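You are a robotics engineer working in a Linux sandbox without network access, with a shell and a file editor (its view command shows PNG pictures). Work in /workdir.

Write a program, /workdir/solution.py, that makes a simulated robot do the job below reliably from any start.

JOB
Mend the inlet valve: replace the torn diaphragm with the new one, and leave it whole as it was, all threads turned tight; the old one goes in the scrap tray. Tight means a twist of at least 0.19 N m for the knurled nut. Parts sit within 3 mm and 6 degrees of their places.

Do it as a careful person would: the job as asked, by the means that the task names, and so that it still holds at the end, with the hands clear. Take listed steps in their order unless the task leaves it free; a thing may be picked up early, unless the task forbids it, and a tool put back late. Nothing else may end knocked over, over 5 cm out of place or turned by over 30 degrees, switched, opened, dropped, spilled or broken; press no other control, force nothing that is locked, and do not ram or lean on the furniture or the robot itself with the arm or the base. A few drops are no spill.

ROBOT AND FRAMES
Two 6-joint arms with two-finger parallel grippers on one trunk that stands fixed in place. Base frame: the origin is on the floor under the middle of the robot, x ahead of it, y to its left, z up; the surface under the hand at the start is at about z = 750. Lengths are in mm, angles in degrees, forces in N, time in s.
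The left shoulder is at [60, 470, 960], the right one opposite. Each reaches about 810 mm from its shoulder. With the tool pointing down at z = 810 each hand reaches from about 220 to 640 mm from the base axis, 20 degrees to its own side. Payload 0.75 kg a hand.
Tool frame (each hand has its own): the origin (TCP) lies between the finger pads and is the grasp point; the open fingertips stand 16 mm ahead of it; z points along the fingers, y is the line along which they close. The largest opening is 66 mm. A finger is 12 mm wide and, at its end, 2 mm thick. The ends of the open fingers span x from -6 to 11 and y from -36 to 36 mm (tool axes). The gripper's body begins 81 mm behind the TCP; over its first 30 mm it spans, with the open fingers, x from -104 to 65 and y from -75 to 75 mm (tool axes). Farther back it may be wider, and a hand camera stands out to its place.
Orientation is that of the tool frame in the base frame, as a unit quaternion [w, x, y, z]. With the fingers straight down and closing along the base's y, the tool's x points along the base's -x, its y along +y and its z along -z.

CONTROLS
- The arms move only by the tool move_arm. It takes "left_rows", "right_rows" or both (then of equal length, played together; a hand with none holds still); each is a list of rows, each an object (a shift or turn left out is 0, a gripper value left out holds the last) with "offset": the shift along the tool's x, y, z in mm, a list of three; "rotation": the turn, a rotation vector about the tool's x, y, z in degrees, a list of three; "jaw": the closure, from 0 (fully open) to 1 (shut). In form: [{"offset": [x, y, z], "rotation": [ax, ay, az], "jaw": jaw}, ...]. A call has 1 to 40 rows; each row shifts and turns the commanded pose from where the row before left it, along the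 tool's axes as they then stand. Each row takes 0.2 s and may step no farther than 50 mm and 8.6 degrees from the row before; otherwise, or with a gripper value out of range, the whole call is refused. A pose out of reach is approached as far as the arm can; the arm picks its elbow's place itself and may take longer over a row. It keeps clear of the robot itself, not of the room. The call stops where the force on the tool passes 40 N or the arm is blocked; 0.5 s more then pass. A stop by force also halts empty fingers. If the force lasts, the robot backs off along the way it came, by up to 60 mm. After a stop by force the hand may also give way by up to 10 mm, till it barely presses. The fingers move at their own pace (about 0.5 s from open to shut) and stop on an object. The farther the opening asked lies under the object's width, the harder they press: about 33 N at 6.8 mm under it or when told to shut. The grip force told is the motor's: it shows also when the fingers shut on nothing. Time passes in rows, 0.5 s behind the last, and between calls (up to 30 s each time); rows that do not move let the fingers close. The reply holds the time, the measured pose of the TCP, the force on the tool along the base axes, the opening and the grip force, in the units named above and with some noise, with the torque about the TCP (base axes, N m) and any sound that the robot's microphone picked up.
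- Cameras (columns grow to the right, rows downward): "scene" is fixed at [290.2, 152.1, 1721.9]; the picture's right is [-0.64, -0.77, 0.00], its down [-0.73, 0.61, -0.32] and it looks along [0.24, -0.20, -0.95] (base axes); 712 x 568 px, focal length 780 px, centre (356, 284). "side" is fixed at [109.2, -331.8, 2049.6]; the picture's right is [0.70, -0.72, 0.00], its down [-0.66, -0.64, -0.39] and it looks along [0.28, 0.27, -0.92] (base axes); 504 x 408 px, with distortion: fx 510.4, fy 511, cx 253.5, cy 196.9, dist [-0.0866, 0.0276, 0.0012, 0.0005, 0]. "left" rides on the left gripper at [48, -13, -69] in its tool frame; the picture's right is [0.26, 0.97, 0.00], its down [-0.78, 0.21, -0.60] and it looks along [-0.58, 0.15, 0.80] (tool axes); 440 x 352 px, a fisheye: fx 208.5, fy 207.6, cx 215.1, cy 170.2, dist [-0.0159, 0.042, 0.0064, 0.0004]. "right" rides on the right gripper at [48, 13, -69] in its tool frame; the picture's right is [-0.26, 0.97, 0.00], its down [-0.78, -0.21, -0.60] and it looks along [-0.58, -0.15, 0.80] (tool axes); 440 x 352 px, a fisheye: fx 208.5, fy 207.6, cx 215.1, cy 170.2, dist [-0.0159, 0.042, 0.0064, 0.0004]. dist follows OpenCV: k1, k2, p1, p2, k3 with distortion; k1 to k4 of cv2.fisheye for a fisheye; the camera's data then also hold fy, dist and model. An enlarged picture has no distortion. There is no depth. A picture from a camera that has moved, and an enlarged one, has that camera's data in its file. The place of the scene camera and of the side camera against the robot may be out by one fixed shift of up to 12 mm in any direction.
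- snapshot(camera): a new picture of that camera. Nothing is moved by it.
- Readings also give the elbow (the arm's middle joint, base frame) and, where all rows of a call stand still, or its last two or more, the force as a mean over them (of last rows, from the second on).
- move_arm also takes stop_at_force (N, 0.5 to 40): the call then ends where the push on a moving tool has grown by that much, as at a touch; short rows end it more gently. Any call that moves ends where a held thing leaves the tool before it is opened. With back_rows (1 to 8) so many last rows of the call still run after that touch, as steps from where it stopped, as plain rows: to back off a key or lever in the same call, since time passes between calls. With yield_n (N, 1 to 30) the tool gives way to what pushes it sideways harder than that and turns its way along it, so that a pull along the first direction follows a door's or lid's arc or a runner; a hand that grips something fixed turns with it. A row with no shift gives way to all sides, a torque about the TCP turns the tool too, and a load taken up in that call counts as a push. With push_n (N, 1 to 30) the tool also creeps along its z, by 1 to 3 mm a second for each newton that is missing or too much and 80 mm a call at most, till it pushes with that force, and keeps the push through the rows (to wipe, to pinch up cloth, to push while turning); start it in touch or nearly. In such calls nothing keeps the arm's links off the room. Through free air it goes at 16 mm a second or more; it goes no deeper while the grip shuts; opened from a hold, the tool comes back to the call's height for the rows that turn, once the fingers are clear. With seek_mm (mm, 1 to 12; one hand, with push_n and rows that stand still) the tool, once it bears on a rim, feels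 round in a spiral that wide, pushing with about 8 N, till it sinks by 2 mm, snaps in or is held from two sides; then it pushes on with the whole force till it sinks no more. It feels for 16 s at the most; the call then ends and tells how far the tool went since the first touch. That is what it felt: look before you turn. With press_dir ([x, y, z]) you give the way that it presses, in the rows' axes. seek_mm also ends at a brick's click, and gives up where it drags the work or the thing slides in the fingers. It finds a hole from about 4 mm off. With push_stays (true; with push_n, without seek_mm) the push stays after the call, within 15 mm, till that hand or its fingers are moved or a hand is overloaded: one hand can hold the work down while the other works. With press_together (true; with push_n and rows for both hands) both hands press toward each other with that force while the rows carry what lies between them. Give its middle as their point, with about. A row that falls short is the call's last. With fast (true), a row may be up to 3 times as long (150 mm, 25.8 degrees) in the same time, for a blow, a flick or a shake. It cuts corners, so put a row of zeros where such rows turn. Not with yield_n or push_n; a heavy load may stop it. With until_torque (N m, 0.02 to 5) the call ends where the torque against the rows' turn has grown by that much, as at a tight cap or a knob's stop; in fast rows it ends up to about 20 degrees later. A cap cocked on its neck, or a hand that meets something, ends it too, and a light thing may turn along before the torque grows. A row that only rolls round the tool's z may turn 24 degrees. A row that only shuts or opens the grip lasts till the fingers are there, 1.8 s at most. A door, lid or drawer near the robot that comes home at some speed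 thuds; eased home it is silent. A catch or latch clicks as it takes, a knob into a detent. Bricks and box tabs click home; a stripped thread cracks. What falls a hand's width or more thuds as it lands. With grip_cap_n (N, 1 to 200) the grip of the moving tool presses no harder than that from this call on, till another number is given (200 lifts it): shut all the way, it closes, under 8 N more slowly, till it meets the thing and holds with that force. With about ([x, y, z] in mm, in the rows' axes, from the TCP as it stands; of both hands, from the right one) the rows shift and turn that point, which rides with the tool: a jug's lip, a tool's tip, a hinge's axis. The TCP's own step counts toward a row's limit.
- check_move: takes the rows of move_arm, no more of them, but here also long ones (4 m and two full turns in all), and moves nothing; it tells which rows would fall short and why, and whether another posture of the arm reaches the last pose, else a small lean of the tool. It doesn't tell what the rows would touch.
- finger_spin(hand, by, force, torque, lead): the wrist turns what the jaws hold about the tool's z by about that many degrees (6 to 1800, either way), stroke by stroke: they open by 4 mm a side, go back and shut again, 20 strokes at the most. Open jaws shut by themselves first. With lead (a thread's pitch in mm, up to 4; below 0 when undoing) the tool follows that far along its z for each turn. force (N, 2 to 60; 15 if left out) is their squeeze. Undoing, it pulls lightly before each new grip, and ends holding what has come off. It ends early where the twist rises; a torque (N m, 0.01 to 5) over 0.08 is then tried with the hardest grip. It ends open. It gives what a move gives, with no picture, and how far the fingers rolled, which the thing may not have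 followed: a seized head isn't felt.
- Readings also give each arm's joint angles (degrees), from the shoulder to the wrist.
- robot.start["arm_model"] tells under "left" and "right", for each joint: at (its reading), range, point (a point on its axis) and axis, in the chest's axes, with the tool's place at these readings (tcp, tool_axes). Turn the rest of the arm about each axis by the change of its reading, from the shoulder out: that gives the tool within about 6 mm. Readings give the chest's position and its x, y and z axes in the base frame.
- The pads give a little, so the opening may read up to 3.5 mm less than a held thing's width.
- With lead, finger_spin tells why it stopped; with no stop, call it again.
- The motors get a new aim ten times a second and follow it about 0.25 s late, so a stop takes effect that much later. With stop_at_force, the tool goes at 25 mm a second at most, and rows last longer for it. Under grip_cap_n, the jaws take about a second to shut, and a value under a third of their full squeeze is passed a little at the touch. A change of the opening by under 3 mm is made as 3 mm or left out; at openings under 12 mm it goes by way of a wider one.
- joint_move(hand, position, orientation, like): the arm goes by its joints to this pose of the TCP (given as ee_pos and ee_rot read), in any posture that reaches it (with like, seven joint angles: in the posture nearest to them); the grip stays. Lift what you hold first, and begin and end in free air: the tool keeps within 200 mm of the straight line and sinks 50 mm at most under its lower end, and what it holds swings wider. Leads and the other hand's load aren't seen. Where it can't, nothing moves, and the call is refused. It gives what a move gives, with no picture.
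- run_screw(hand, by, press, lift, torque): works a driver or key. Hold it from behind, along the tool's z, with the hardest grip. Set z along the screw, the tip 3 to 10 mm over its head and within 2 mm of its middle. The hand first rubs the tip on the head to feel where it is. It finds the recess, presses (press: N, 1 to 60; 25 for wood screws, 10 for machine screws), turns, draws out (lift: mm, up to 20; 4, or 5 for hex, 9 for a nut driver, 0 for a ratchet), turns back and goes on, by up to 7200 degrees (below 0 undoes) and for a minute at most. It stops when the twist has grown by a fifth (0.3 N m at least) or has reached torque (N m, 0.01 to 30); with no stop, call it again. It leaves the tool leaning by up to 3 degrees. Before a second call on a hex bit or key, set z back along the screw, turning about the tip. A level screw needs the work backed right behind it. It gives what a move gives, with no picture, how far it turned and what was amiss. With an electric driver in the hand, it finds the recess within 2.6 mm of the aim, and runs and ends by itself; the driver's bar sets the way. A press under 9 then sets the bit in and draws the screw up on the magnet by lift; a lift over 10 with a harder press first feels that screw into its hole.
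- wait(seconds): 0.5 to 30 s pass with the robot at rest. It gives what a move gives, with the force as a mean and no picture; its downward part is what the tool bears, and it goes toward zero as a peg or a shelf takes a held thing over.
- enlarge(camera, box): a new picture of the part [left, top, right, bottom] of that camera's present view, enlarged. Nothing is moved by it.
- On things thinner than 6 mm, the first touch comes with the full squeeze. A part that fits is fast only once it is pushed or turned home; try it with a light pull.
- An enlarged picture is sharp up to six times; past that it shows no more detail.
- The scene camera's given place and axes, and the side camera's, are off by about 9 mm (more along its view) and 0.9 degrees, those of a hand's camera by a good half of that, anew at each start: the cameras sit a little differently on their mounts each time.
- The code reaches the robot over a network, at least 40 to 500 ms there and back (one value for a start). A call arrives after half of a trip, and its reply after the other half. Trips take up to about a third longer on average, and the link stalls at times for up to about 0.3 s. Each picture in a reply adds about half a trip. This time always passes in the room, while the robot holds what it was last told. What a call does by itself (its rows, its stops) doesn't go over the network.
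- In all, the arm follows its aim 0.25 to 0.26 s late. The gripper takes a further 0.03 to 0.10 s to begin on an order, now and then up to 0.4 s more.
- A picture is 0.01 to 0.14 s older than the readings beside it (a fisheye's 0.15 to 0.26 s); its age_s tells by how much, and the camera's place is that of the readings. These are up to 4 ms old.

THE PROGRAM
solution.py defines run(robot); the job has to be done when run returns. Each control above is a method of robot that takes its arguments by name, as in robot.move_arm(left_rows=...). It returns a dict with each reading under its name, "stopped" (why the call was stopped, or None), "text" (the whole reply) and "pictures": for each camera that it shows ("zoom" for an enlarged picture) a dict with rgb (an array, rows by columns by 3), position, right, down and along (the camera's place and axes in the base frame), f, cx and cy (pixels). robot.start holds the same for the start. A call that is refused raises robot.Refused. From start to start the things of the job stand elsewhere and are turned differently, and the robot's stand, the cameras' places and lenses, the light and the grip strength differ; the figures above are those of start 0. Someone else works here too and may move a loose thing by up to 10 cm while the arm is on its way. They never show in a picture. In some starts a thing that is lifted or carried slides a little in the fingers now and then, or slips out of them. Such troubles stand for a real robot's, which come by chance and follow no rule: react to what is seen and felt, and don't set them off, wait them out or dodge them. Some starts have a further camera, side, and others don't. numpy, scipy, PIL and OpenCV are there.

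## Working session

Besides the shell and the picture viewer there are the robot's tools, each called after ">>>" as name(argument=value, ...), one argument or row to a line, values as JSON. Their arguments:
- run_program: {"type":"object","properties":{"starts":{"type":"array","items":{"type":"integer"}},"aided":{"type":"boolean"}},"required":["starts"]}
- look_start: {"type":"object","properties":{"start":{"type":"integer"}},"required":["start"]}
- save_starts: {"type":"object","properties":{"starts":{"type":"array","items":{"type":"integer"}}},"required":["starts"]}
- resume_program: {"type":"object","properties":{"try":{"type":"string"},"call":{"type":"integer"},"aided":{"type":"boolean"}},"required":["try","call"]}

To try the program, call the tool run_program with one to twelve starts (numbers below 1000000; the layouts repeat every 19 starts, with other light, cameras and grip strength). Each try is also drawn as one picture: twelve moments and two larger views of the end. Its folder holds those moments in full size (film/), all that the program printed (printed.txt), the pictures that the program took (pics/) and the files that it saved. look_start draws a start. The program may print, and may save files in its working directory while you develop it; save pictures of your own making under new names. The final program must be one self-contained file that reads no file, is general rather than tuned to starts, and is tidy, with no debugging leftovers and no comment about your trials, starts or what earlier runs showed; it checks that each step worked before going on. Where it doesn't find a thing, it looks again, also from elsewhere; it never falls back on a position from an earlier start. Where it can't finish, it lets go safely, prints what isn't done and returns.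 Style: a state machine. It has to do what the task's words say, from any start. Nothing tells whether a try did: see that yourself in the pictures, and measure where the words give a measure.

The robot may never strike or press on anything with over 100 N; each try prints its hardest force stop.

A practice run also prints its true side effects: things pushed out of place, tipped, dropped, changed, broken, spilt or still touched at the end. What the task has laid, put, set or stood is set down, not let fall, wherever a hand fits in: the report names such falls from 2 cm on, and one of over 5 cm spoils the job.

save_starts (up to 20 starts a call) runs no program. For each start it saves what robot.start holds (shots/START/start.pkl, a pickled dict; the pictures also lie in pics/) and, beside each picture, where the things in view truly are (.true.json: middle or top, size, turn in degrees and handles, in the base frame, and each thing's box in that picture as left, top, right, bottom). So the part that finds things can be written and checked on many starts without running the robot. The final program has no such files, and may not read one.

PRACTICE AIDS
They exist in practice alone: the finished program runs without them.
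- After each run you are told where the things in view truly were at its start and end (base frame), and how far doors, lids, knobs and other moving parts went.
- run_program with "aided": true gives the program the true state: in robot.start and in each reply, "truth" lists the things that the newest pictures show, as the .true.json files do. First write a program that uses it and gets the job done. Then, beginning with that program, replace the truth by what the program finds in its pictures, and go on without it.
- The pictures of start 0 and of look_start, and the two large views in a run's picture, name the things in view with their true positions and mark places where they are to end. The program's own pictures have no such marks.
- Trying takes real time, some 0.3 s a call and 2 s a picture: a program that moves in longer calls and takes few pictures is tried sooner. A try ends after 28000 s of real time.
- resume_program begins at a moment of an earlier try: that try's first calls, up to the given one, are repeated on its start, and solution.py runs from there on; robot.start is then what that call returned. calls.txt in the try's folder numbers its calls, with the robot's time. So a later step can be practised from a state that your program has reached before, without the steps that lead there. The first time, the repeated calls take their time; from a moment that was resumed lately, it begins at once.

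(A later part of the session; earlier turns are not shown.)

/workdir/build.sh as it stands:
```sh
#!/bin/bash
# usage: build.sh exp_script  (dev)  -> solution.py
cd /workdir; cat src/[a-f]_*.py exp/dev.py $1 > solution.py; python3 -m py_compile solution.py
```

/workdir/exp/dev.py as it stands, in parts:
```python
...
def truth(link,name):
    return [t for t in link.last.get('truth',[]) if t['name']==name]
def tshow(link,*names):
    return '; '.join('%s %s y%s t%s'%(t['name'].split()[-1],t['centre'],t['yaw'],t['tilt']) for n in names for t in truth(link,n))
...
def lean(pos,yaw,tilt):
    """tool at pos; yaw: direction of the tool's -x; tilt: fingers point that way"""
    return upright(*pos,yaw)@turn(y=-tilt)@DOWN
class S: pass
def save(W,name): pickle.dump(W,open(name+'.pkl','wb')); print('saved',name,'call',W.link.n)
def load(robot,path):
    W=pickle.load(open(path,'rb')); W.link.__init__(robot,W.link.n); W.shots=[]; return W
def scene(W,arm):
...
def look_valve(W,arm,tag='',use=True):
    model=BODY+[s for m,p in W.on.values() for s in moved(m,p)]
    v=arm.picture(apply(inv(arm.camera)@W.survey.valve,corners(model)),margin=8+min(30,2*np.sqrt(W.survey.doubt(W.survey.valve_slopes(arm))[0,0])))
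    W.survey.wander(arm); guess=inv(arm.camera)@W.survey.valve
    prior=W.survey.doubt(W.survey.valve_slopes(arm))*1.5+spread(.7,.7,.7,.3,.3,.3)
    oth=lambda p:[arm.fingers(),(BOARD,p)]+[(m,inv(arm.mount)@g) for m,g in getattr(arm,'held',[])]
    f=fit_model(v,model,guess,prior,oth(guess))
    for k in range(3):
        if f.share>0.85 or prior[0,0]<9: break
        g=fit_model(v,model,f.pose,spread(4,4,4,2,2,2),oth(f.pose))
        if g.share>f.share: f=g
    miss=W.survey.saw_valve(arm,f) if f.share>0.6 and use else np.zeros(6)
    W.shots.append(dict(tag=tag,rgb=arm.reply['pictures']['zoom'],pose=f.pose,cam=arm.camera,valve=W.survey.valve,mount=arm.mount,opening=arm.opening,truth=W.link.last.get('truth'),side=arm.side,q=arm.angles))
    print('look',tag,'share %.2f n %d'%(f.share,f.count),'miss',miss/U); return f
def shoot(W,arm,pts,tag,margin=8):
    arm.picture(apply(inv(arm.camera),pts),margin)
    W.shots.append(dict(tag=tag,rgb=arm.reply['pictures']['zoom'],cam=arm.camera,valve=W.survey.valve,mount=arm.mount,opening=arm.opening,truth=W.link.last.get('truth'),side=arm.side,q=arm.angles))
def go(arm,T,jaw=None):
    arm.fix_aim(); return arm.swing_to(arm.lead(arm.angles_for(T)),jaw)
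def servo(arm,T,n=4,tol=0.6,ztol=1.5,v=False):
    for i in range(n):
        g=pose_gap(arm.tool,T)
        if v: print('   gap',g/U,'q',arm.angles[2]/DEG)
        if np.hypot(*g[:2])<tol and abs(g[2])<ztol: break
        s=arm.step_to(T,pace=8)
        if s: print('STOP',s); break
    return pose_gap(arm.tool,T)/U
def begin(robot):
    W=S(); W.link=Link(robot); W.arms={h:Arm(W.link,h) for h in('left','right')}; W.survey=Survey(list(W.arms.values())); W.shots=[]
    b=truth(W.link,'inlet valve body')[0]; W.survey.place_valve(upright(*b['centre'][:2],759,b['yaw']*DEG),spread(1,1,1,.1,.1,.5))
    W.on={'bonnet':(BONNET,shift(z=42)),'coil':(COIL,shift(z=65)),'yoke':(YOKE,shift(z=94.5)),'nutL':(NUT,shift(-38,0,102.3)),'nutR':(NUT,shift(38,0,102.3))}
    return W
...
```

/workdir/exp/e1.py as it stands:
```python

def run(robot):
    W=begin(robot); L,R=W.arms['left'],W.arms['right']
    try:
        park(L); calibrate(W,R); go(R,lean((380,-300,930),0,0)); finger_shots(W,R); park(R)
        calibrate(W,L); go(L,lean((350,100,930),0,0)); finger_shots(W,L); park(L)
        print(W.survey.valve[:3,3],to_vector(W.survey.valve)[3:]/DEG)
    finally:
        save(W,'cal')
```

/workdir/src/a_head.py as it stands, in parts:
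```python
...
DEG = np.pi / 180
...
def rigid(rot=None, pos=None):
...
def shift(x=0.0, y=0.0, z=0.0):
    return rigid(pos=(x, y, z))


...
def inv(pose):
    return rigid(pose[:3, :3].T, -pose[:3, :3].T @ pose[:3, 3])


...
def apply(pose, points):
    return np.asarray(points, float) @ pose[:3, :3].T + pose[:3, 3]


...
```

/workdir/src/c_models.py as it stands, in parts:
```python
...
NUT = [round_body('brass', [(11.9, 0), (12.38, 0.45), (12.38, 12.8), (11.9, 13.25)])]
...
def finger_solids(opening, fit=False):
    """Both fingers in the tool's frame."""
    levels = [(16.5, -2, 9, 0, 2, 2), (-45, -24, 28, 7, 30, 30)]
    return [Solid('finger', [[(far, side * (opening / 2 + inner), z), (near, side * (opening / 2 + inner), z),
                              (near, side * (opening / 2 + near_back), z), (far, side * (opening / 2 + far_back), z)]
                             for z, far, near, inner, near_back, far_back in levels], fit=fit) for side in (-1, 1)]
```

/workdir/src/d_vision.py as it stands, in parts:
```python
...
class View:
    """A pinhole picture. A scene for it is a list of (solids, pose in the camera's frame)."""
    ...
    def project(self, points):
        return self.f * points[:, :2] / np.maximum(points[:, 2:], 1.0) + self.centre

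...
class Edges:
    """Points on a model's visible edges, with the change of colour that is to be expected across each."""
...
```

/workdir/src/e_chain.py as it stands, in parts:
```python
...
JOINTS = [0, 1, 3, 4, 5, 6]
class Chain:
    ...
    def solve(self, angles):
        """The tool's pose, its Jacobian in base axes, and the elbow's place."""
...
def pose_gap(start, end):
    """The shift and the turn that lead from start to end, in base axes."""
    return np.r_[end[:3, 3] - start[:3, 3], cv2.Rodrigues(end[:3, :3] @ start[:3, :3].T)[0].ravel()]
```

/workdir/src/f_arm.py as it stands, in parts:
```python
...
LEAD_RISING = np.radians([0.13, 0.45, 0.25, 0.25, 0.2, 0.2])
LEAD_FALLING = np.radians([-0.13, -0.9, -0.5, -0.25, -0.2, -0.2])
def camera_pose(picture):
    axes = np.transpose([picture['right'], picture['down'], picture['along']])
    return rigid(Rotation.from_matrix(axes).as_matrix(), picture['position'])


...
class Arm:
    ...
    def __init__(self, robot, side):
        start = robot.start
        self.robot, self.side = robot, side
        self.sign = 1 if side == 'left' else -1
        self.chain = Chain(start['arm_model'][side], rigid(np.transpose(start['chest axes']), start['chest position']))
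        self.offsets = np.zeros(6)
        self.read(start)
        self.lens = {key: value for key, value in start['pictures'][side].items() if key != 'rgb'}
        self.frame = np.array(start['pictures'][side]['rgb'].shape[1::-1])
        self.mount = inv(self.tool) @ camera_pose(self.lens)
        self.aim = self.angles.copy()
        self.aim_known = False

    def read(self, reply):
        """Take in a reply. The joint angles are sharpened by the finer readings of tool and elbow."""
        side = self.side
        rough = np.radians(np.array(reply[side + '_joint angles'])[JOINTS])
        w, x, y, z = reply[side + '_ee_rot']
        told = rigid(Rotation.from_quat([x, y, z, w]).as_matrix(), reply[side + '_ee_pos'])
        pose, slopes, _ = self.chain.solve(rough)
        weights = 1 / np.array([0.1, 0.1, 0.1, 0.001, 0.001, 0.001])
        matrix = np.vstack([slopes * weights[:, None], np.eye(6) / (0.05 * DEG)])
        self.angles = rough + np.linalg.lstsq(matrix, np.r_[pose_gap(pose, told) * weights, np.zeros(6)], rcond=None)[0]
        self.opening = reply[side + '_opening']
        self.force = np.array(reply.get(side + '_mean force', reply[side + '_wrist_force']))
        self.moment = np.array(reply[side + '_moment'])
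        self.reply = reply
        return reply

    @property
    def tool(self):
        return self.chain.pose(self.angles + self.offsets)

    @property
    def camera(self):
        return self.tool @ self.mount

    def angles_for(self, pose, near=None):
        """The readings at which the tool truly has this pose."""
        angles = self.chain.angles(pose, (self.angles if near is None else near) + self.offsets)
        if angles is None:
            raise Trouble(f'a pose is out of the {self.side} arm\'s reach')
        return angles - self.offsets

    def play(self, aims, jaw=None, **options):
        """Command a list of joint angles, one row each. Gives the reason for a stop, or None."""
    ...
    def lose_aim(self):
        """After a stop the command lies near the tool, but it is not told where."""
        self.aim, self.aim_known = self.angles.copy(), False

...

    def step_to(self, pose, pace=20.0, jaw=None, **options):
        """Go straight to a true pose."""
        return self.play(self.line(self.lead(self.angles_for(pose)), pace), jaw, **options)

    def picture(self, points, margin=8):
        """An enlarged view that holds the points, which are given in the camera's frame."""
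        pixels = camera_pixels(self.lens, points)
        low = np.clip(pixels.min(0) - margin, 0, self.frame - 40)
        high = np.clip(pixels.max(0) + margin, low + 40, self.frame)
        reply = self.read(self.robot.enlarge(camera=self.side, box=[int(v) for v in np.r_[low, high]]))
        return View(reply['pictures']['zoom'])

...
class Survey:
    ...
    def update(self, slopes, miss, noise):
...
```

```bash
cd /workdir && python3 - <<'E'
import re
p='src/f_arm.py'; s=open(p).read()
s=s.replace('''        self.mount = inv(self.tool) @ camera_pose(self.lens)
''','''        self.told_mount = self.mount = inv(self.tool) @ camera_pose(self.lens)
''')
s=s.replace('''        """Take in a reply. The joint angles are sharpened by the finer readings of tool and elbow."""
        side = self.side
        rough = np.radians(np.array(reply[side + '_joint angles'])[JOINTS])
        w, x, y, z = reply[side + '_ee_rot']
        told = rigid(Rotation.from_quat([x, y, z, w]).as_matrix(), reply[side + '_ee_pos'])
        pose, slopes, _ = self.chain.solve(rough)
        weights = 1 / np.array([0.1, 0.1, 0.1, 0.001, 0.001, 0.001])
        matrix = np.vstack([slopes * weights[:, None], np.eye(6) / (0.05 * DEG)])
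        self.angles = rough + np.linalg.lstsq(matrix, np.r_[pose_gap(pose, told) * weights, np.zeros(6)], rcond=None)[0]
        self.opening''','''        side = self.side
        w, x, y, z = reply[side + '_ee_rot']
        self.angles = np.radians(np.array(reply[side + '_joint angles'])[JOINTS])
        self.sharpen(rigid(Rotation.from_quat([x, y, z, w]).as_matrix(), reply[side + '_ee_pos']), 0.05 * DEG)
        self.opening''')
s=s.replace('''    @property
    def tool(self):''','''    def sharpen(self, told, doubt):
        """Correct the joint angles, which are known within doubt, by a reading of the tool's pose."""
        pose, slopes, _ = self.chain.solve(self.angles)
        weights = 1 / np.array([0.1, 0.1, 0.1, 0.001, 0.001, 0.001])
        matrix = np.vstack([slopes * weights[:, None], np.eye(6) / doubt])
        wanted = np.r_[pose_gap(pose, told) * weights, np.zeros(6)]
        self.angles = self.angles + np.linalg.lstsq(matrix, wanted, rcond=None)[0]

    @property
    def tool(self):''')
s=s.replace('''        reply = self.read(self.robot.enlarge(camera=self.side, box=[int(v) for v in np.r_[low, high]]))
        return View(reply['pictures']['zoom'])''','''        self.shot = self.robot.enlarge(camera=self.side, box=[int(v) for v in np.r_[low, high]])['pictures']['zoom']
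        self.sharpen(camera_pose(self.shot) @ inv(self.told_mount), 0.15 * DEG)
        return View(self.shot)''')
open(p,'w').write(s)
p='exp/dev.py'; s=open(p).read()
s=s.replace("arm.reply['pictures']['zoom']","arm.shot")
s=s.replace('''def save(W,name): pickle.dump''','''def reg():
    import types
    m=types.ModuleType(__name__); m.__dict__.update(globals()); sys.modules[__name__]=m
def save(W,name): reg(); pickle.dump''')
s=s.replace("    W=pickle.load(open(path,'rb'));","    reg(); W=pickle.load(open(path,'rb'));")
open(p,'w').write(s)
E
cat > exp/off.py <<'E'
# offline: gives all src + dev names, and ld(path)
import glob,os
os.environ['OMP_NUM_THREADS']='1'
_n=__name__; __name__='<run_path>'
for _f in sorted(glob.glob('/workdir/src/[a-z]_*.py'))+['/workdir/exp/dev.py']: exec(compile(open(_f).read(),_f,'exec'))
def ld(p): reg(); return pickle.load(open(p,'rb'))
def overlay(pic,scene,scale=2,col=(255,0,255)):
    v=View(pic); im=cv2.resize(pic['rgb'],None,fx=scale,fy=scale,interpolation=cv2.INTER_CUBIC)
    for i,(m,p) in enumerate(scene):
        import copy
        mm=[copy.copy(s) for s in m]
        for s in mm: s.fit=True
        e=Edges(v,mm,p,[x for j,x in enumerate(scene) if j!=i],spacing=3,guard=1.0)
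        for q in (v.project(apply(p,e.points))+.5)*scale-.5: cv2.circle(im,(int(round(q[0]*8)),int(round(q[1]*8))),5,col,-1,cv2.LINE_AA,3)
    return im
def sheet(ims,path,cols=3):
    h=max(i.shape[0] for i in ims); w=max(i.shape[1] for i in ims); rows=-(-len(ims)//cols); o=np.zeros((rows*h,cols*w,3),np.uint8)
    for k,i in enumerate(ims): o[k//cols*h:k//cols*h+i.shape[0],k%cols*w:k%cols*w+i.shape[1]]=i
    cv2.imwrite(path,o[...,::-1])
E
./build.sh exp/e1.py; cat exp/geo.py
```

```text
import sys,pickle,numpy as np,cv2
sys.path.insert(0,'/workdir/exp')
exec(''.join(open('/workdir/src/'+f).read() for f in('a_head.py','b_solid.py','d_vision.py')))
def campose(c): 
    R=np.array([c['right'],c['down'],c['along']]).T; u,s,v=np.linalg.svd(R); return rigid(u@v,c['position'])
def toolpose(r,h):
    q=r[h+'_ee_rot']; return rigid(Rotation.from_quat([q[1],q[2],q[3],q[0]]).as_matrix(),r[h+'_ee_pos'])
def draw(pic,items,scale=2,crop=None):
    v=View(pic); im=cv2.resize(np.ascontiguousarray(pic['rgb'][...,::-1]),None,fx=scale,fy=scale,interpolation=cv2.INTER_CUBIC)
    for k,(s,p) in enumerate(items):
        e=Edges(v,s,p,[x for j,x in enumerate(items) if j!=k])
        if not len(e.points): continue
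        px=v.project(apply(p,e.points)); off,w=edge_offsets(v,e,px,2.0)
        for a,o,ww in zip(px,off,w):
            cv2.circle(im,tuple(int(round(x)) for x in ((a+.5)*scale-.5)*16),14,(0,255,0) if ww>0.12 and abs(o)<1.3 else (255,0,255),-1,cv2.LINE_AA,4)
    return im
def geofit(obs,build,P,free,iters=3,width=2.0,fixpose=False,verbose=True):
    """obs: list of dict(view,pose,others,key,prior,guess); build(P,key)->solids"""
    for it in range(iters):
        keys={o['key'] for o in obs}
        base={k:build(P,k) for k in keys}
        pert={n:{k:build({**P,n:P[n]+0.05},k) for k in keys} for n in free}
        H=np.zeros((len(free),)*2);g=np.zeros(len(free));store=[];res=[]
        for o in obs:
            v=o['view'];S=base[o['key']]; e=Edges(v,S,o['pose'],o['others'])
            if len(e.points)<10: store.append(None); continue
            px,J=edge_slopes(v,e,o['pose']); off,w=edge_offsets(v,e,px,width*1.5)
            w=np.minimum(w/0.4,1)/(1+(off/width)**2)**2/1.5**2; res.append(off[w>0.1])
            G=np.zeros((len(px),len(free))); si=e.origin[:,0].astype(int)
            for j,n in enumerate(free):
                for s in np.unique(si):
                    m=si==s; C=pert[n][o['key']][s].corners; a=C[e.origin[m,1].astype(int)]; b=C[e.origin[m,2].astype(int)]
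                    G[m,j]=np.sum((a+e.origin[m,3:4]*(b-a)-e.points[m])*J[m,:3],1)/0.05
            F=np.linalg.inv(o['prior']); A=J.T@(w[:,None]*J)+F; B=J.T@(w[:,None]*G); a=J.T@(w*off)-F@to_vector(inv(o['guess'])@o['pose'])
            Ai=np.linalg.inv(A); H+=G.T@(w[:,None]*G)-B.T@Ai@B; g+=G.T@(w*off)-B.T@Ai@a; store.append((Ai,B,a))
        H+=np.eye(len(free))*1.0
        d=np.linalg.solve(H,g)
        for n,x in zip(free,d): P[n]+=x
        for o,s in zip(obs,store):
            if s: o['pose']=o['pose']@from_vector(s[0]@(s[2]-s[1]@d))
    sd=np.sqrt(np.diag(np.linalg.inv(H)))
    if verbose: print('med res %.2f'%np.median(np.abs(np.concatenate(res))),' '.join('%s=%.2f(%.2f)'%(n,P[n],s) for n,s in zip(free,sd)))
```

>>> run_program(
  starts=[4],
  aided=true,
)

```text
start 4: the program ran to its end; ended at 65 s after 47 calls; force stops 0; side effects: none; picture: runs/007_start4/film.png
truly, at the start (base frame, mm): inlet valve body middle [428.0, -96.0, 816.0], turned -89.0 degrees; new diaphragm middle [411.0, -233.0, 770.0], turned -100.0 degrees; valve bonnet middle [428.0, -96.0, 832.0], turned -89.0 degrees; spacer ring middle [428.0, -96.0, 819.0], turned -89.0 degrees; solenoid coil middle [416.0, -96.0, 839.0], turned -89.0 degrees; yoke plate middle [428.0, -96.0, 857.0], turned -89.0 degrees; coil plug middle [393.0, -97.0, 842.0], turned -89.0 degrees; knurled nut middle [427.0, -58.0, 869.0], turned -89.0 degrees; knurled nut middle [429.0, -134.0, 869.0], turned -89.0 degrees; inlet scrap top [435.0, 186.0, 763.0], turned -100.0 degrees; scrap tray middle [435.0, 186.0, 770.0], turned -100.0 degrees; inlet valve parts board middle [456.0, -36.0, 754.0], turned -100.0 degrees
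truly, at the end (base frame, mm): inlet valve body middle [428.0, -96.0, 816.0], turned -89.0 degrees; new diaphragm middle [411.0, -233.0, 770.0], turned -100.0 degrees; valve bonnet middle [428.0, -96.0, 832.0], turned -89.0 degrees; spacer ring middle [428.0, -96.0, 819.0], turned -89.0 degrees; solenoid coil middle [416.0, -96.0, 839.0], turned -89.0 degrees; yoke plate middle [428.0, -96.0, 857.0], turned -89.0 degrees; coil plug middle [393.0, -97.0, 842.0], turned -89.0 degrees; knurled nut middle [427.0, -58.0, 869.0], turned -89.0 degrees; knurled nut middle [429.0, -134.0, 869.0], turned -89.0 degrees; inlet scrap top [435.0, 186.0, 763.0], turned -100.0 degrees; scrap tray middle [435.0, 186.0, 770.0], turned -100.0 degrees; teal napkin middle [619.0, -506.0, 769.0], its own corners [[691.0, -514.0, 752.0], [665.0, -587.0, 751.0], [624.0, -536.0, 799.0], [642.0, -422.0, 751.0]], 26% lying open; green shorts middle [702.0, 478.0, 781.0], its own corners (two of the hem, then the upper outer ends) [[743.0, 525.0, 751.0], [636.0, 505.0, 751.0], [624.0, 494.0, 784.0], [699.0, 584.0, 752.0]], the middle of its top edge [622.0, 444.0, 807.0], 22% lying open
look cal share 0.93 n 353 miss [-16.11  11.1    4.75   2.96   2.4   -3.89]
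look cal share 0.98 n 533 miss [ 1.55 -2.46 -1.54  0.48 -0.14 -0.2 ]
look cal share 0.92 n 508 miss [-1.56 -1.43  2.6   0.37  0.02 -0.27]
look cal share 0.89 n 560 miss [ 0.29 -3.66  0.49 -0.36  0.42  0.32]
look cal share 0.94 n 389 miss [ 0.54  0.03 -1.14  0.09 -0.01 -0.04]
look cal share 0.84 n 522 miss [-0.26 -0.13  0.87  0.35 -0.    0.02]
offsets [-0.91  0.25 -0.65  0.49  3.12 -4.18] mount [ 47.63  12.08 -69.81]
look cal share 0.81 n 272 miss [-0.08 12.92  2.67  3.2   1.5  -3.52]
look cal share 0.60 n 146 miss [0. 0. 0. 0. 0. 0.]
look cal share 0.89 n 425 miss [0.48 4.39 0.64 0.49 0.07 0.02]
look cal share 0.83 n 345 miss [ 3.23 -3.15  0.09 -0.54 -0.06 -0.04]
look cal share 0.96 n 258 miss [ 2.95 -3.01  1.59  0.32 -0.19  0.09]
look cal share 0.91 n 461 miss [ 0.99 -1.33  0.56  0.31  0.25 -0.14]
offsets [-0.73 -0.17  0.34  2.72  0.61  3.92] mount [ 48.41 -15.19 -72.07]
[424.72 -98.38 760.35] [  0.21  -0.24 -89.53]
saved cal call 47
```

```bash
cd /workdir && cat > /tmp/a.py <<'E'
exec(open('/workdir/exp/off.py').read())
W=ld('runs/007_start4/cal.pkl')
ims=[]
for s in W.shots:
    if s['tag']=='finger':
        ims.append(overlay(s['rgb'],[(finger_solids(s['opening']),inv(s['mount']))],scale=1))
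        print(s['opening'],s['rgb']['f'])
sheet([ims[i] for i in (0,1,2,4,5,6)],'/tmp/o.png')
E
python3 /tmp/a.py
```

```text
66.1 296.8
40.0 421.5
19.9 572.0
65.8 296.8
66.1 311.2
40.0 433.0
19.9 585.3
65.8 311.2
```

View /tmp/o.png

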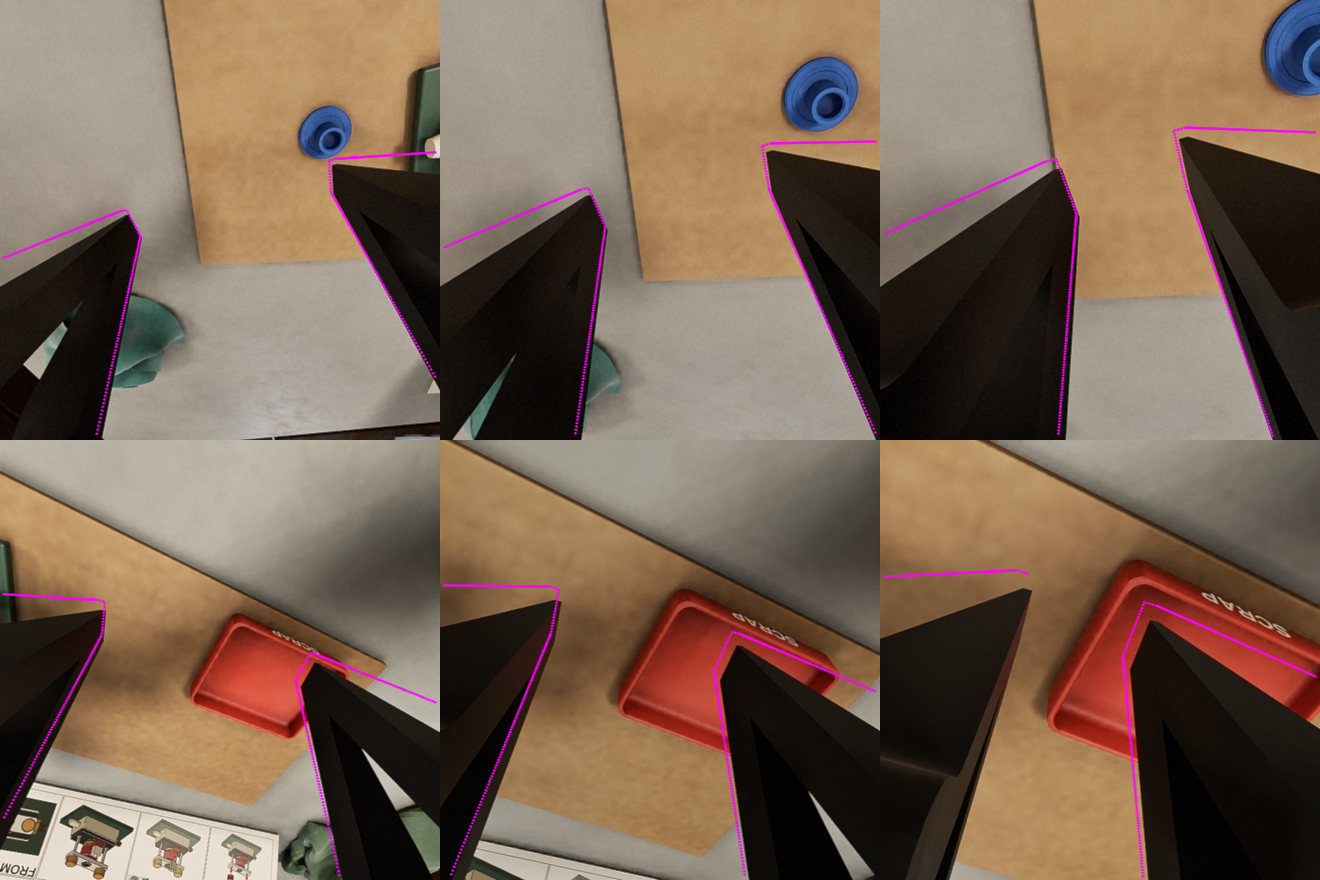

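```bash
cd /workdir && cat > exp/e2.py <<'E'

def run(robot):
    W=load(robot,'/workdir/runs/007_start4/cal.pkl'); L,R=W.arms['left'],W.arms['right']
    try:
        V=W.survey.valve; p=apply(V,[38,0,0])
        go(R,lean((p[0],p[1],p[2]+160),0,0),jaw=40); look_valve(W,R,'above')
        V=W.survey.valve; p=apply(V,[38,0,0])
        print(servo(R,lean((p[0],p[1],p[2]+140),0,0))); look_valve(W,R,'near')
        V=W.survey.valve; p=apply(V,[38,0,0])
        print(servo(R,lean((p[0],p[1],p[2]+122),0,0),v=True)); look_valve(W,R,'at')
        save(W,'atnut')
        for k in range(5):
            r=R.read(W.link.finger_spin(hand='right',by=-360,lead=-1.5,force=25)); R.lose_aim()
            print(r['text'][:700] if k==0 else r['text'][:250]); print(R.tool[:3,3]-p, R.angles/DEG, R.opening)
            shoot(W,R,apply(V,[[x,y,z] for x in(10,66) for y in(-25,25) for z in(90,130)]),'spin'); print(tshow(W.link,'knurled nut','inlet valve body'))
            if R.opening<26: break
    finally:
        save(W,'end')
E
./build.sh exp/e2.py
```

```text
(no output)
```

>>> resume_program(
  try="007_start4",
  call=47,
  aided=true,
)

```text
start 4: the program ran to its end; ended at 423 s after 22 calls; force stops 0; side effects: none; picture: runs/008_start4/film.png
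truly, at the start (base frame, mm): inlet valve body middle [428.0, -96.0, 816.0], turned -89.0 degrees; new diaphragm middle [411.0, -233.0, 770.0], turned -100.0 degrees; valve bonnet middle [428.0, -96.0, 832.0], turned -89.0 degrees; spacer ring middle [428.0, -96.0, 819.0], turned -89.0 degrees; solenoid coil middle [416.0, -96.0, 839.0], turned -89.0 degrees; yoke plate middle [428.0, -96.0, 857.0], turned -89.0 degrees; coil plug middle [393.0, -97.0, 842.0], turned -89.0 degrees; knurled nut middle [427.0, -58.0, 869.0], turned -89.0 degrees; knurled nut middle [429.0, -134.0, 869.0], turned -89.0 degrees; inlet scrap top [435.0, 186.0, 763.0], turned -100.0 degrees; scrap tray middle [435.0, 186.0, 770.0], turned -100.0 degrees; inlet valve parts board middle [456.0, -36.0, 754.0], turned -100.0 degrees
truly, at the end (base frame, mm): inlet valve body middle [435.0, -109.0, 816.0], turned -56.0 degrees; new diaphragm middle [411.0, -233.0, 770.0], turned -100.0 degrees; valve bonnet middle [435.0, -109.0, 832.0], turned -56.0 degrees; spacer ring middle [435.0, -110.0, 819.0], turned -58.0 degrees; solenoid coil middle [426.0, -116.0, 839.0], turned -58.0 degrees; yoke plate middle [435.0, -109.0, 858.0], turned -55.0 degrees; coil plug middle [406.0, -128.0, 842.0], turned -58.0 degrees; knurled nut middle [414.0, -78.0, 869.0], turned -55.0 degrees; knurled nut middle [456.0, -140.0, 870.0], turned -52.0 degrees; inlet scrap top [435.0, 187.0, 763.0], turned -100.0 degrees; inlet valve parts board middle [456.0, -36.0, 754.0], turned -100.0 degrees; scrap tray middle [435.0, 187.0, 770.0], turned -100.0 degrees; inlet valve leaflet middle [758.0, 107.0, 883.0], turned -96.0 degrees; teal napkin middle [619.0, -506.0, 769.0], its own corners [[691.0, -514.0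, 752.0], [665.0, -587.0, 751.0], [624.0, -536.0, 799.0], [642.0, -422.0, 751.0]], 26% lying open; green shorts middle [702.0, 478.0, 781.0], its own corners (two of the hem, then the upper outer ends) [[743.0, 525.0, 751.0], [636.0, 505.0, 751.0], [624.0, 494.0, 784.0], [699.0, 584.0, 752.0]], the middle of its top edge [622.0, 444.0, 807.0], 22% lying open
: [-0.03, 0.21, 0.05]
left_opening: 65.8
left_grip_force: 0.1
left_joint angles: [9.1, -15.0, 0.0, 117.9, -2.9, 76.6, 4.4]
left_elbow: [39.9, 472.9, 1265.1]
right_ee_pos: [431.0, -123.6, 878.4]
right_ee_rot: [-0.003, 0.96, 0.279, 0.03]
right_wrist_force: [5.6, 6.0, 2.1]
right_mean force: [4.16, 3.94, 0.84]
right_moment: [-0.24, 0.19, -0.02]
right_opening: 66.1
right_grip_force: 0.0
right_joint angles: [43.5, 33.1, 0.0, 76.5, -1.3, 67.1, -168.4]
right_elbow: [215.2, -322.9, 1179.0]
chest position: [0.2, 0.0, 959.9]
chest axes: 
[  3.57   2.43 119.73] [  43.54   33.13   76.52   -1.34   67.11 -168.42] 66.1
nut [427.0, -58.0, 869.0] y-87.0 t0; nut [430.0, -134.0, 869.0] y168.0 t0; body [429.0, -96.0, 816.0] y-88.0 t0
t: 233.3
left_ee_pos: [332.6, 436.2, 998.8]
left_ee_rot: [0.008, 0.047, 0.999, 0.023]
left_wrist_force: [-1.0, 0.2, 0.5]
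left_mean force: [0.13, -0.01, 0.61]
left_moment: [-0.02, 0.19, 0.01]
left_opening: 65.8
left_grip_force: 0.0
left_joint angles: 
[  7.38   5.61 122.27] [  43.91   34.16   74.2    -2.4    68.72 -146.92] 66.1
nut [430.0, -60.0, 869.0] y-82.0 t0; nut [439.0, -136.0, 870.0] y-94.0 t0; body [435.0, -98.0, 816.0] y-83.0 t0
t: 293.9
left_ee_pos: [332.7, 436.2, 998.8]
left_ee_rot: [0.008, 0.047, 0.999, 0.023]
left_wrist_force: [-0.5, -0.2, 0.1]
left_mean force: [-0.05, -0.25, 0.53]
left_moment: [-0.07, 0.23, 0.02]
left_opening: 65.8
left_grip_force: 0.0
left_joint angles
[ 16.08  -0.89 120.46] [  42.86   34.78   73.49   -2.82   68.91 -171.79] 65.8
nut [430.0, -60.0, 869.0] y-82.0 t0; nut [439.0, -136.0, 870.0] y-80.0 t0; body [435.0, -98.0, 816.0] y-83.0 t0
t: 349.3
left_ee_pos: [332.7, 436.2, 998.8]
left_ee_rot: [0.008, 0.047, 0.999, 0.023]
left_wrist_force: [-0.3, -0.4, 0.3]
left_moment: [-0.02, 0.21, 0.02]
left_opening: 65.8
left_grip_force: 0.0
left_joint angles: [9.1, -15.0, 0.0, 117.9, -2.9, 76.5,
[ 16.17   3.8  120.6 ] [  43.47   35.57   72.07   -3.41   69.78 -166.43] 65.8
nut [430.0, -61.0, 869.0] y-81.0 t0; nut [439.0, -136.0, 870.0] y-81.0 t0; body [435.0, -98.0, 816.0] y-83.0 t0
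t: 423.2
left_ee_pos: [332.7, 436.3, 998.8]
left_ee_rot: [0.008, 0.047, 0.999, 0.024]
left_wrist_force: [0.6, 0.2, 0.9]
left_mean force: [-0.09, 0.05, 0.59]
left_moment: [-0.04, 0.16, 0.02]
left_opening: 65.8
left_grip_force: 0.2
left_joint angles: [
[ 19.23   1.78 101.68] [ 43.33  37.58  72.3   -4.18  68.31 -94.11] 66.1
nut [414.0, -78.0, 869.0] y-55.0 t0; nut [456.0, -140.0, 870.0] y-52.0 t0; body [435.0, -109.0, 816.0] y-56.0 t0
saved end call 69
```

```bash
cd /workdir && grep -v '^left_\|^chest' runs/008_start4/printed.txt | head -40; tail -25 runs/008_start4/calls.txt | cut -c1-260; ls runs/008_start4
```

```text
look above share 0.87 n 315 miss [-0.58  0.07 -0.05 -0.06  0.15 -0.16]
[ 2.04  1.57  7.96  0.69 -0.85  0.19]
look near share 0.88 n 309 miss [-0.22  0.78 -0.04  0.09  0.1   0.01]
   gap [  2.67   1.33 -10.12   0.69  -0.97   0.15] q 75.96208555869191
   gap [ 0.98  2.7   4.61  0.54 -0.34 -0.01] q 77.78019607677011
   gap [ 2.05  1.41  4.18  0.32 -0.55 -0.1 ] q 77.71213740483786
   gap [ 2.26  1.02  4.08  0.27 -0.5  -0.13] q 77.74668600900195
[ 1.58  1.92  4.25  0.59 -0.3   0.28]
look at share 0.91 n 222 miss [ 0.09  0.01 -0.31  0.05  0.08  0.  ]
saved atnut call 59
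t: 161.8
right_ee_pos: [431.0, -123.6, 878.4]
right_ee_rot: [-0.003, 0.96, 0.279, 0.03]
right_wrist_force: [5.6, 6.0, 2.1]
right_mean force: [4.16, 3.94, 0.84]
right_moment: [-0.24, 0.19, -0.02]
right_opening: 66.1
right_grip_force: 0.0
right_joint angles: [43.5, 33.1, 0.0, 76.5, -1.3, 67.1, -168.4]
right_elbow: [215.2, -322.9, 1179.0]
[  3.57   2.43 119.73] [  43.54   33.13   76.52   -1.34   67.11 -168.42] 66.1
nut [427.0, -58.0, 869.0] y-87.0 t0; nut [430.0, -134.0, 869.0] y168.0 t0; body [429.0, -96.0, 816.0] y-88.0 t0
t: 233.3
[  7.38   5.61 122.27] [  43.91   34.16   74.2    -2.4    68.72 -146.92] 66.1
nut [430.0, -60.0, 869.0] y-82.0 t0; nut [439.0, -136.0, 870.0] y-94.0 t0; body [435.0, -98.0, 816.0] y-83.0 t0
t: 293.9
[ 16.08  -0.89 120.46] [  42.86   34.78   73.49   -2.82   68.91 -171.79] 65.8
nut [430.0, -60.0, 869.0] y-82.0 t0; nut [439.0, -136.0, 870.0] y-80.0 t0; body [435.0, -98.0, 816.0] y-83.0 t0
t: 349.3
[ 16.17   3.8  120.6 ] [  43.47   35.57   72.07   -3.41   69.78 -166.43] 65.8
nut [430.0, -61.0, 869.0] y-81.0 t0; nut [439.0, -136.0, 870.0] y-81.0 t0; body [435.0, -98.0, 816.0] y-83.0 t0
t: 423.2
[ 19.23   1.78 101.68] [ 43.33  37.58  72.3   -4.18  68.31 -94.11] 66.1
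nut [414.0, -78.0, 869.0] y-55.0 t0; nut [456.0, -140.0, 870.0] y-52.0 t0; body [435.0, -109.0, 816.0] y-56.0 t0
saved end call 69
45 60.8 s move_arm
46 61.1 s enlarge
47 64.6 s move_arm
48 68.2 s move_arm
49 68.3 s enlarge
50 70.0 s move_arm
51 71.2 s move_arm
52 72.1 s move_arm
53 72.9 s move_arm
54 73.1 s enlarge
55 74.9 s move_arm
56 76.1 s move_arm
57 77.0 s move_arm
58 77.8 s move_arm
59 78.0 s enlarge
60 161.8 s finger_spin
61 161.9 s enlarge
62 233.3 s finger_spin
63 233.4 s enlarge
64 293.9 s finger_spin
65 294.1 s enlarge
66 349.3 s finger_spin
67 349.4 s enlarge
68 423.2 s finger_spin
69 423.4 s enlarge
atnut.pkl
calls.txt
end.pkl
film
film.png
pics
printed.txt
solution.py
```

View /workdir/runs/008_start4/film.png

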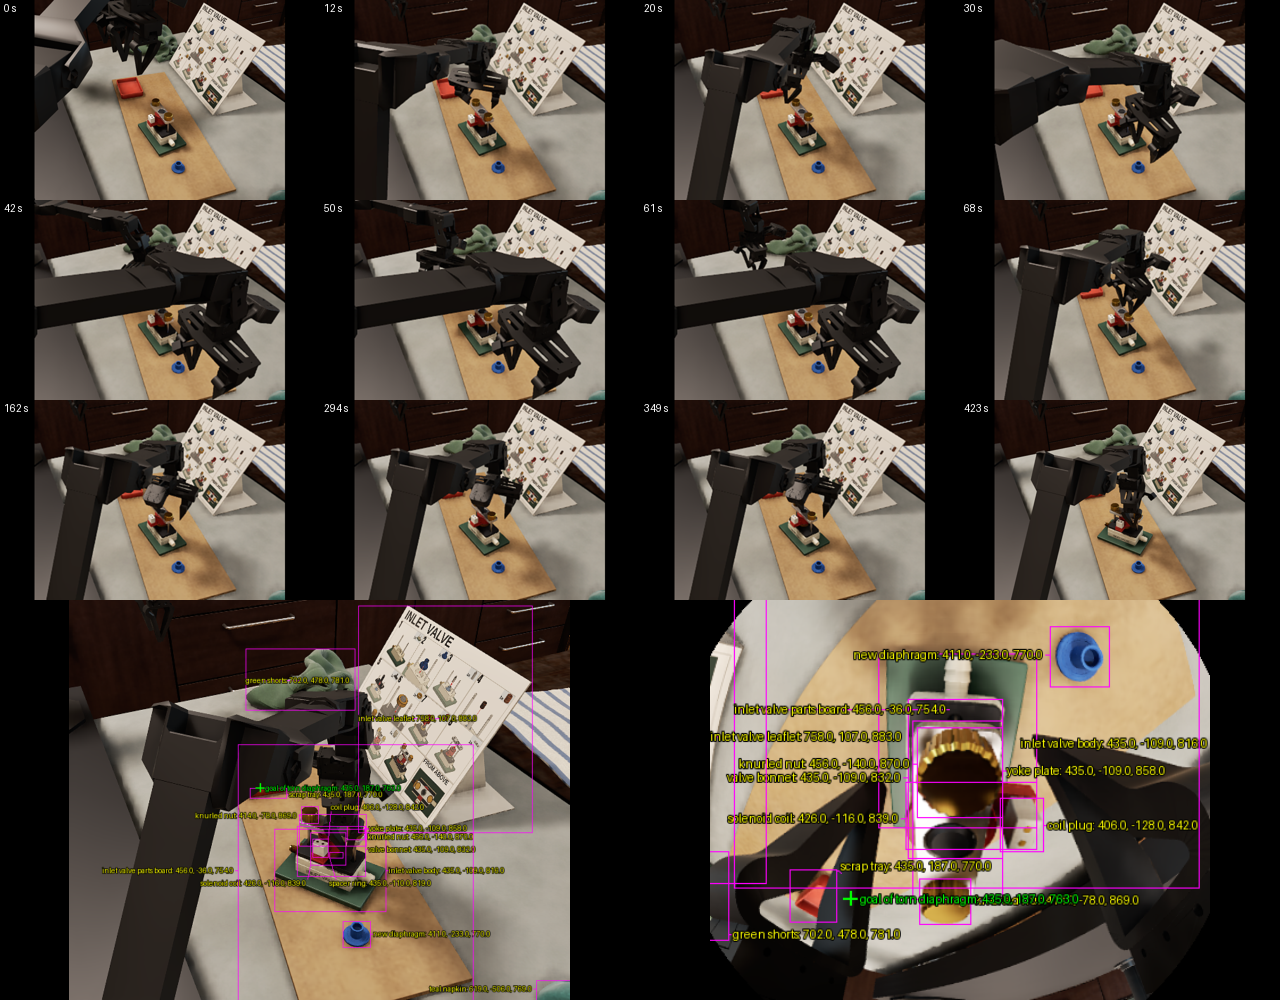

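```bash
cd /workdir
cat > /tmp/t.py <<'E'
import json,glob,numpy as np,pickle
for k in range(19):
    T={}
    for f in glob.glob(f'/workdir/shots/{k}/pics/*.true.json'):
        d=json.load(open(f)); d=d if isinstance(d,list) else d.get('things',d)
        for t in d: T.setdefault(t['name'],t)
    b=T['inlet valve body']; c=np.array(b['centre'][:2]); a=np.radians(b['yaw']); u=np.array([np.cos(a),np.sin(a)])
    B=T['inlet valve parts board']; bc=np.array(B['centre'][:2]); ba=np.radians(B['yaw']); Rb=np.array([[np.cos(ba),np.sin(ba)],[-np.sin(ba),np.cos(ba)]])
    d=lambda p,s:int(np.linalg.norm(p-[60,470*s]))
    g=lambda n:np.array(T[n]['centre'][:2]) if n in T else np.array([np.nan]*2)
    nd=g('new diaphragm'); tr=g('scrap tray')
    print(k,c,int(b['yaw']),'R:',d(c+38*u,-1),d(c,-1),d(c-38*u,-1),'L:',d(c+38*u,1),d(c,1),d(c-38*u,1),'| on board',np.round(Rb@(c-bc)),int(b['yaw']-B['yaw']),'dia',np.round(Rb@(nd-bc)),'tray',np.round(Rb@(tr-bc)))
E
python3 /tmp/t.py; python3 -c "
import pickle;s=pickle.load(open('/workdir/shots/0/start.pkl','rb'));print(s['arm_model']['right']['range'])"
```

```text
0 [ 527. -127.] -110 R: 548 579 611 L: 778 757 738 | on board [47. 16.] -21 dia [277. -40.] tray [-215.  -58.]
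1 [ 471. -135.] -66 R: 521 530 541 L: 768 731 694 | on board [ 63. -24.] 20 dia [260. -46.] tray [-216.  -59.]
2 [471. -48.] -44 R: 590 589 590 L: 698 661 623 | on board [21. -6.] 44 dia [200. -10.] tray [-216.  -58.]
3 [ 486. -199.] -98 R: 481 504 530 L: 822 793 764 | on board [ 69. -32.] -11 dia [243.   9.] tray [-215.  -60.]
4 [428. -96.] -89 R: 498 524 551 L: 707 675 643 | on board [ 64. -17.] 11 dia [202. -10.] tray [-215.  -59.]
5 [448. -82.] -87 R: 524 548 574 L: 707 674 642 | on board [ 27. -19.] 10 dia [162. -32.] tray [-214.  -62.]
6 [ 491. -140.] -83 R: 524 542 563 L: 780 746 713 | on board [33. -4.] 13 dia [166. -60.] tray [-216.  -58.]
7 [457.  55.] -91 R: 627 658 689 L: 601 574 547 | on board [-29. -15.] 2 dia [215. -48.] tray [-216.  -58.]
8 [ 567. -200.] -128 R: 539 574 609 L: 850 840 831 | on board [70.  7.] -38 dia [ 149. -125.] tray [-215.  -60.]
9 [469.  47.] -75 R: 637 659 682 L: 621 588 555 | on board [  8. -28.] 21 dia [174.   2.] tray [-215.  -62.]
10 [438. -17.] -96 R: 558 589 621 L: 644 616 589 | on board [-53. -35.] -4 dia [136. -13.] tray [-215.  -62.]
11 [476.  47.] -102 R: 629 663 697 L: 615 593 573 | on board [-59. -21.] -15 dia [145. -87.] tray [-214.  -61.]
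12 [479. -56.] -72 R: 572 589 607 L: 708 672 637 | on board [ 32. -12.] 11 dia [243. -17.] tray [-215.  -60.]
13 [ 492. -106.] -116 R: 530 564 599 L: 738 720 703 | on board [-24. -15.] -26 dia [246. -20.] tray [-215.  -59.]
14 [501. -84.] -128 R: 548 586 623 L: 717 708 700 | on board [ 43. -10.] -38 dia [225. -45.] tray [-215.  -59.]
15 [437. -82.] -88 R: 515 540 567 L: 700 668 636 | on board [ 60. -27.] 4 dia [176. -35.] tray [-215.  -62.]
16 [445. -32.] -76 R: 562 583 605 L: 667 632 597 | on board [ 56. -27.] 13 dia [-111.  -58.] tray [-215.  -59.]
17 [ 536. -127.] -114 R: 554 586 619 L: 781 763 746 | on board [47. 26.] -24 dia [219.   2.] tray [-131.  -57.]
18 [462. -31.] -72 R: 577 595 614 L: 678 642 606 | on board [7. 1.] 18 dia [239.  -0.] tray [-215.  -60.]
[[-175.0, 175.0], [-104.0, 70.0], [0.0, 0.0], [2.0, 178.0], [-175.0, 175.0], [-105.0, 126.0], [-175.0, 175.0]]
```

```bash
cd /workdir && python3 - <<'E'
p='src/f_arm.py'; s=open(p).read()
s=s.replace('''    def step_to(self''','''    def nudge(self, goal):
        """The command that mends a small miss: joints that fell short are led on by what they lack."""
        way = goal - self.angles
        rising = np.maximum(self.aim + way, goal + 0.8 * LEAD_RISING)
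        falling = np.minimum(self.aim + way, goal + 0.8 * LEAD_FALLING)
        idle = np.abs(way) < np.radians([0.03, 0.05, 0.05, 0.1, 0.1, 0.15])
        return np.where(idle, self.aim, np.where(way > 0, rising, falling))

    def step_to(self''')
open(p,'w').write(s)
p='exp/dev.py'; s=open(p).read()
a=s.index('def servo'); b=s.index('def begin')
s=s[:a]+'''def servo(arm,T,n=5,tol=0.5,ztol=1.0,v=False):
    for i in range(n):
        g=pose_gap(arm.tool,T); goal=arm.angles_for(T)
        if v: print('   gap',g/U,'way',(goal-arm.angles)/DEG,'load',(arm.aim-arm.angles)/DEG)
        if np.hypot(*g[:2])<tol and abs(g[2])<ztol: break
        s=arm.step_to(T,pace=8) if np.linalg.norm(g[:3])>8 else arm.play([arm.nudge(goal)])
        if s: print('STOP',s); break
    return pose_gap(arm.tool,T)/U
def roll(arm,deg,step=23.5):
    n=int(np.ceil(abs(deg)/step)); return [{'offset':[0,0,0],'rotation':[0,0,deg/n]} for i in range(n)]
def jawrow(op): return [{'jaw':float(np.clip(1-op/66,0,1))}]
def rows(arm,rws,**o):
    r=arm.read(arm.robot.move_arm(**{arm.side+'_rows':rws},**o)); arm.aim=arm.aim.copy(); arm.aim[5]+=sum(x.get('rotation',[0,0,0])[2] for x in rws)*DEG
    if r['stopped']: arm.lose_aim(); print('STOPPED',r['stopped'])
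    return r
def with_roll(arm,T,q6):
    q=arm.angles_for(T); q[5]=q6*DEG; return arm.chain.pose(q+arm.offsets)
'''+s[b:]
open(p,'w').write(s)
E
cat > exp/e3.py <<'E'

def run(robot):
    W=load(robot,'/workdir/runs/008_start4/atnut.pkl'); L,R=W.arms['left'],W.arms['right']
    try:
        print('axis sign',R.chain.solve(R.angles)[1][3:,5]@R.tool[:3,2])
        rows(R,roll(R,135-R.aim[5]/DEG)); z=121.5
        for k in range(14):
            look_valve(W,R,'s%d'%k); V=W.survey.valve; p=apply(V,[38,0,z])
            print('servo',servo(R,with_roll(R,lean(p,0,0),135),v=k<2))
            r=rows(R,jawrow(0)); a=R.tool; op=R.opening
            r=rows(R,roll(R,-270)); print(' grip',op,R.opening,r['right_grip_force'],'F',R.force,'M',R.moment,'moved',pose_gap(a,R.tool)[:3],'lag',(R.aim-R.angles)[5]/DEG)
            rows(R,jawrow(38)); look_valve(W,R,'e%d'%k); print(' ',tshow(W.link,'knurled nut','inlet valve body'))
            n=[t for t in truth(W.link,'knurled nut') if t['centre'][1]<-110]
            if n: z=121.5+n[0]['centre'][2]-869; W.on['nutR']=(NUT,shift(38,0,102.3+z-121.5))
            if z>131: break
            rows(R,roll(R,270))
    finally:
        save(W,'end')
E
./build.sh exp/e3.py
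```

```text
(no output)
```

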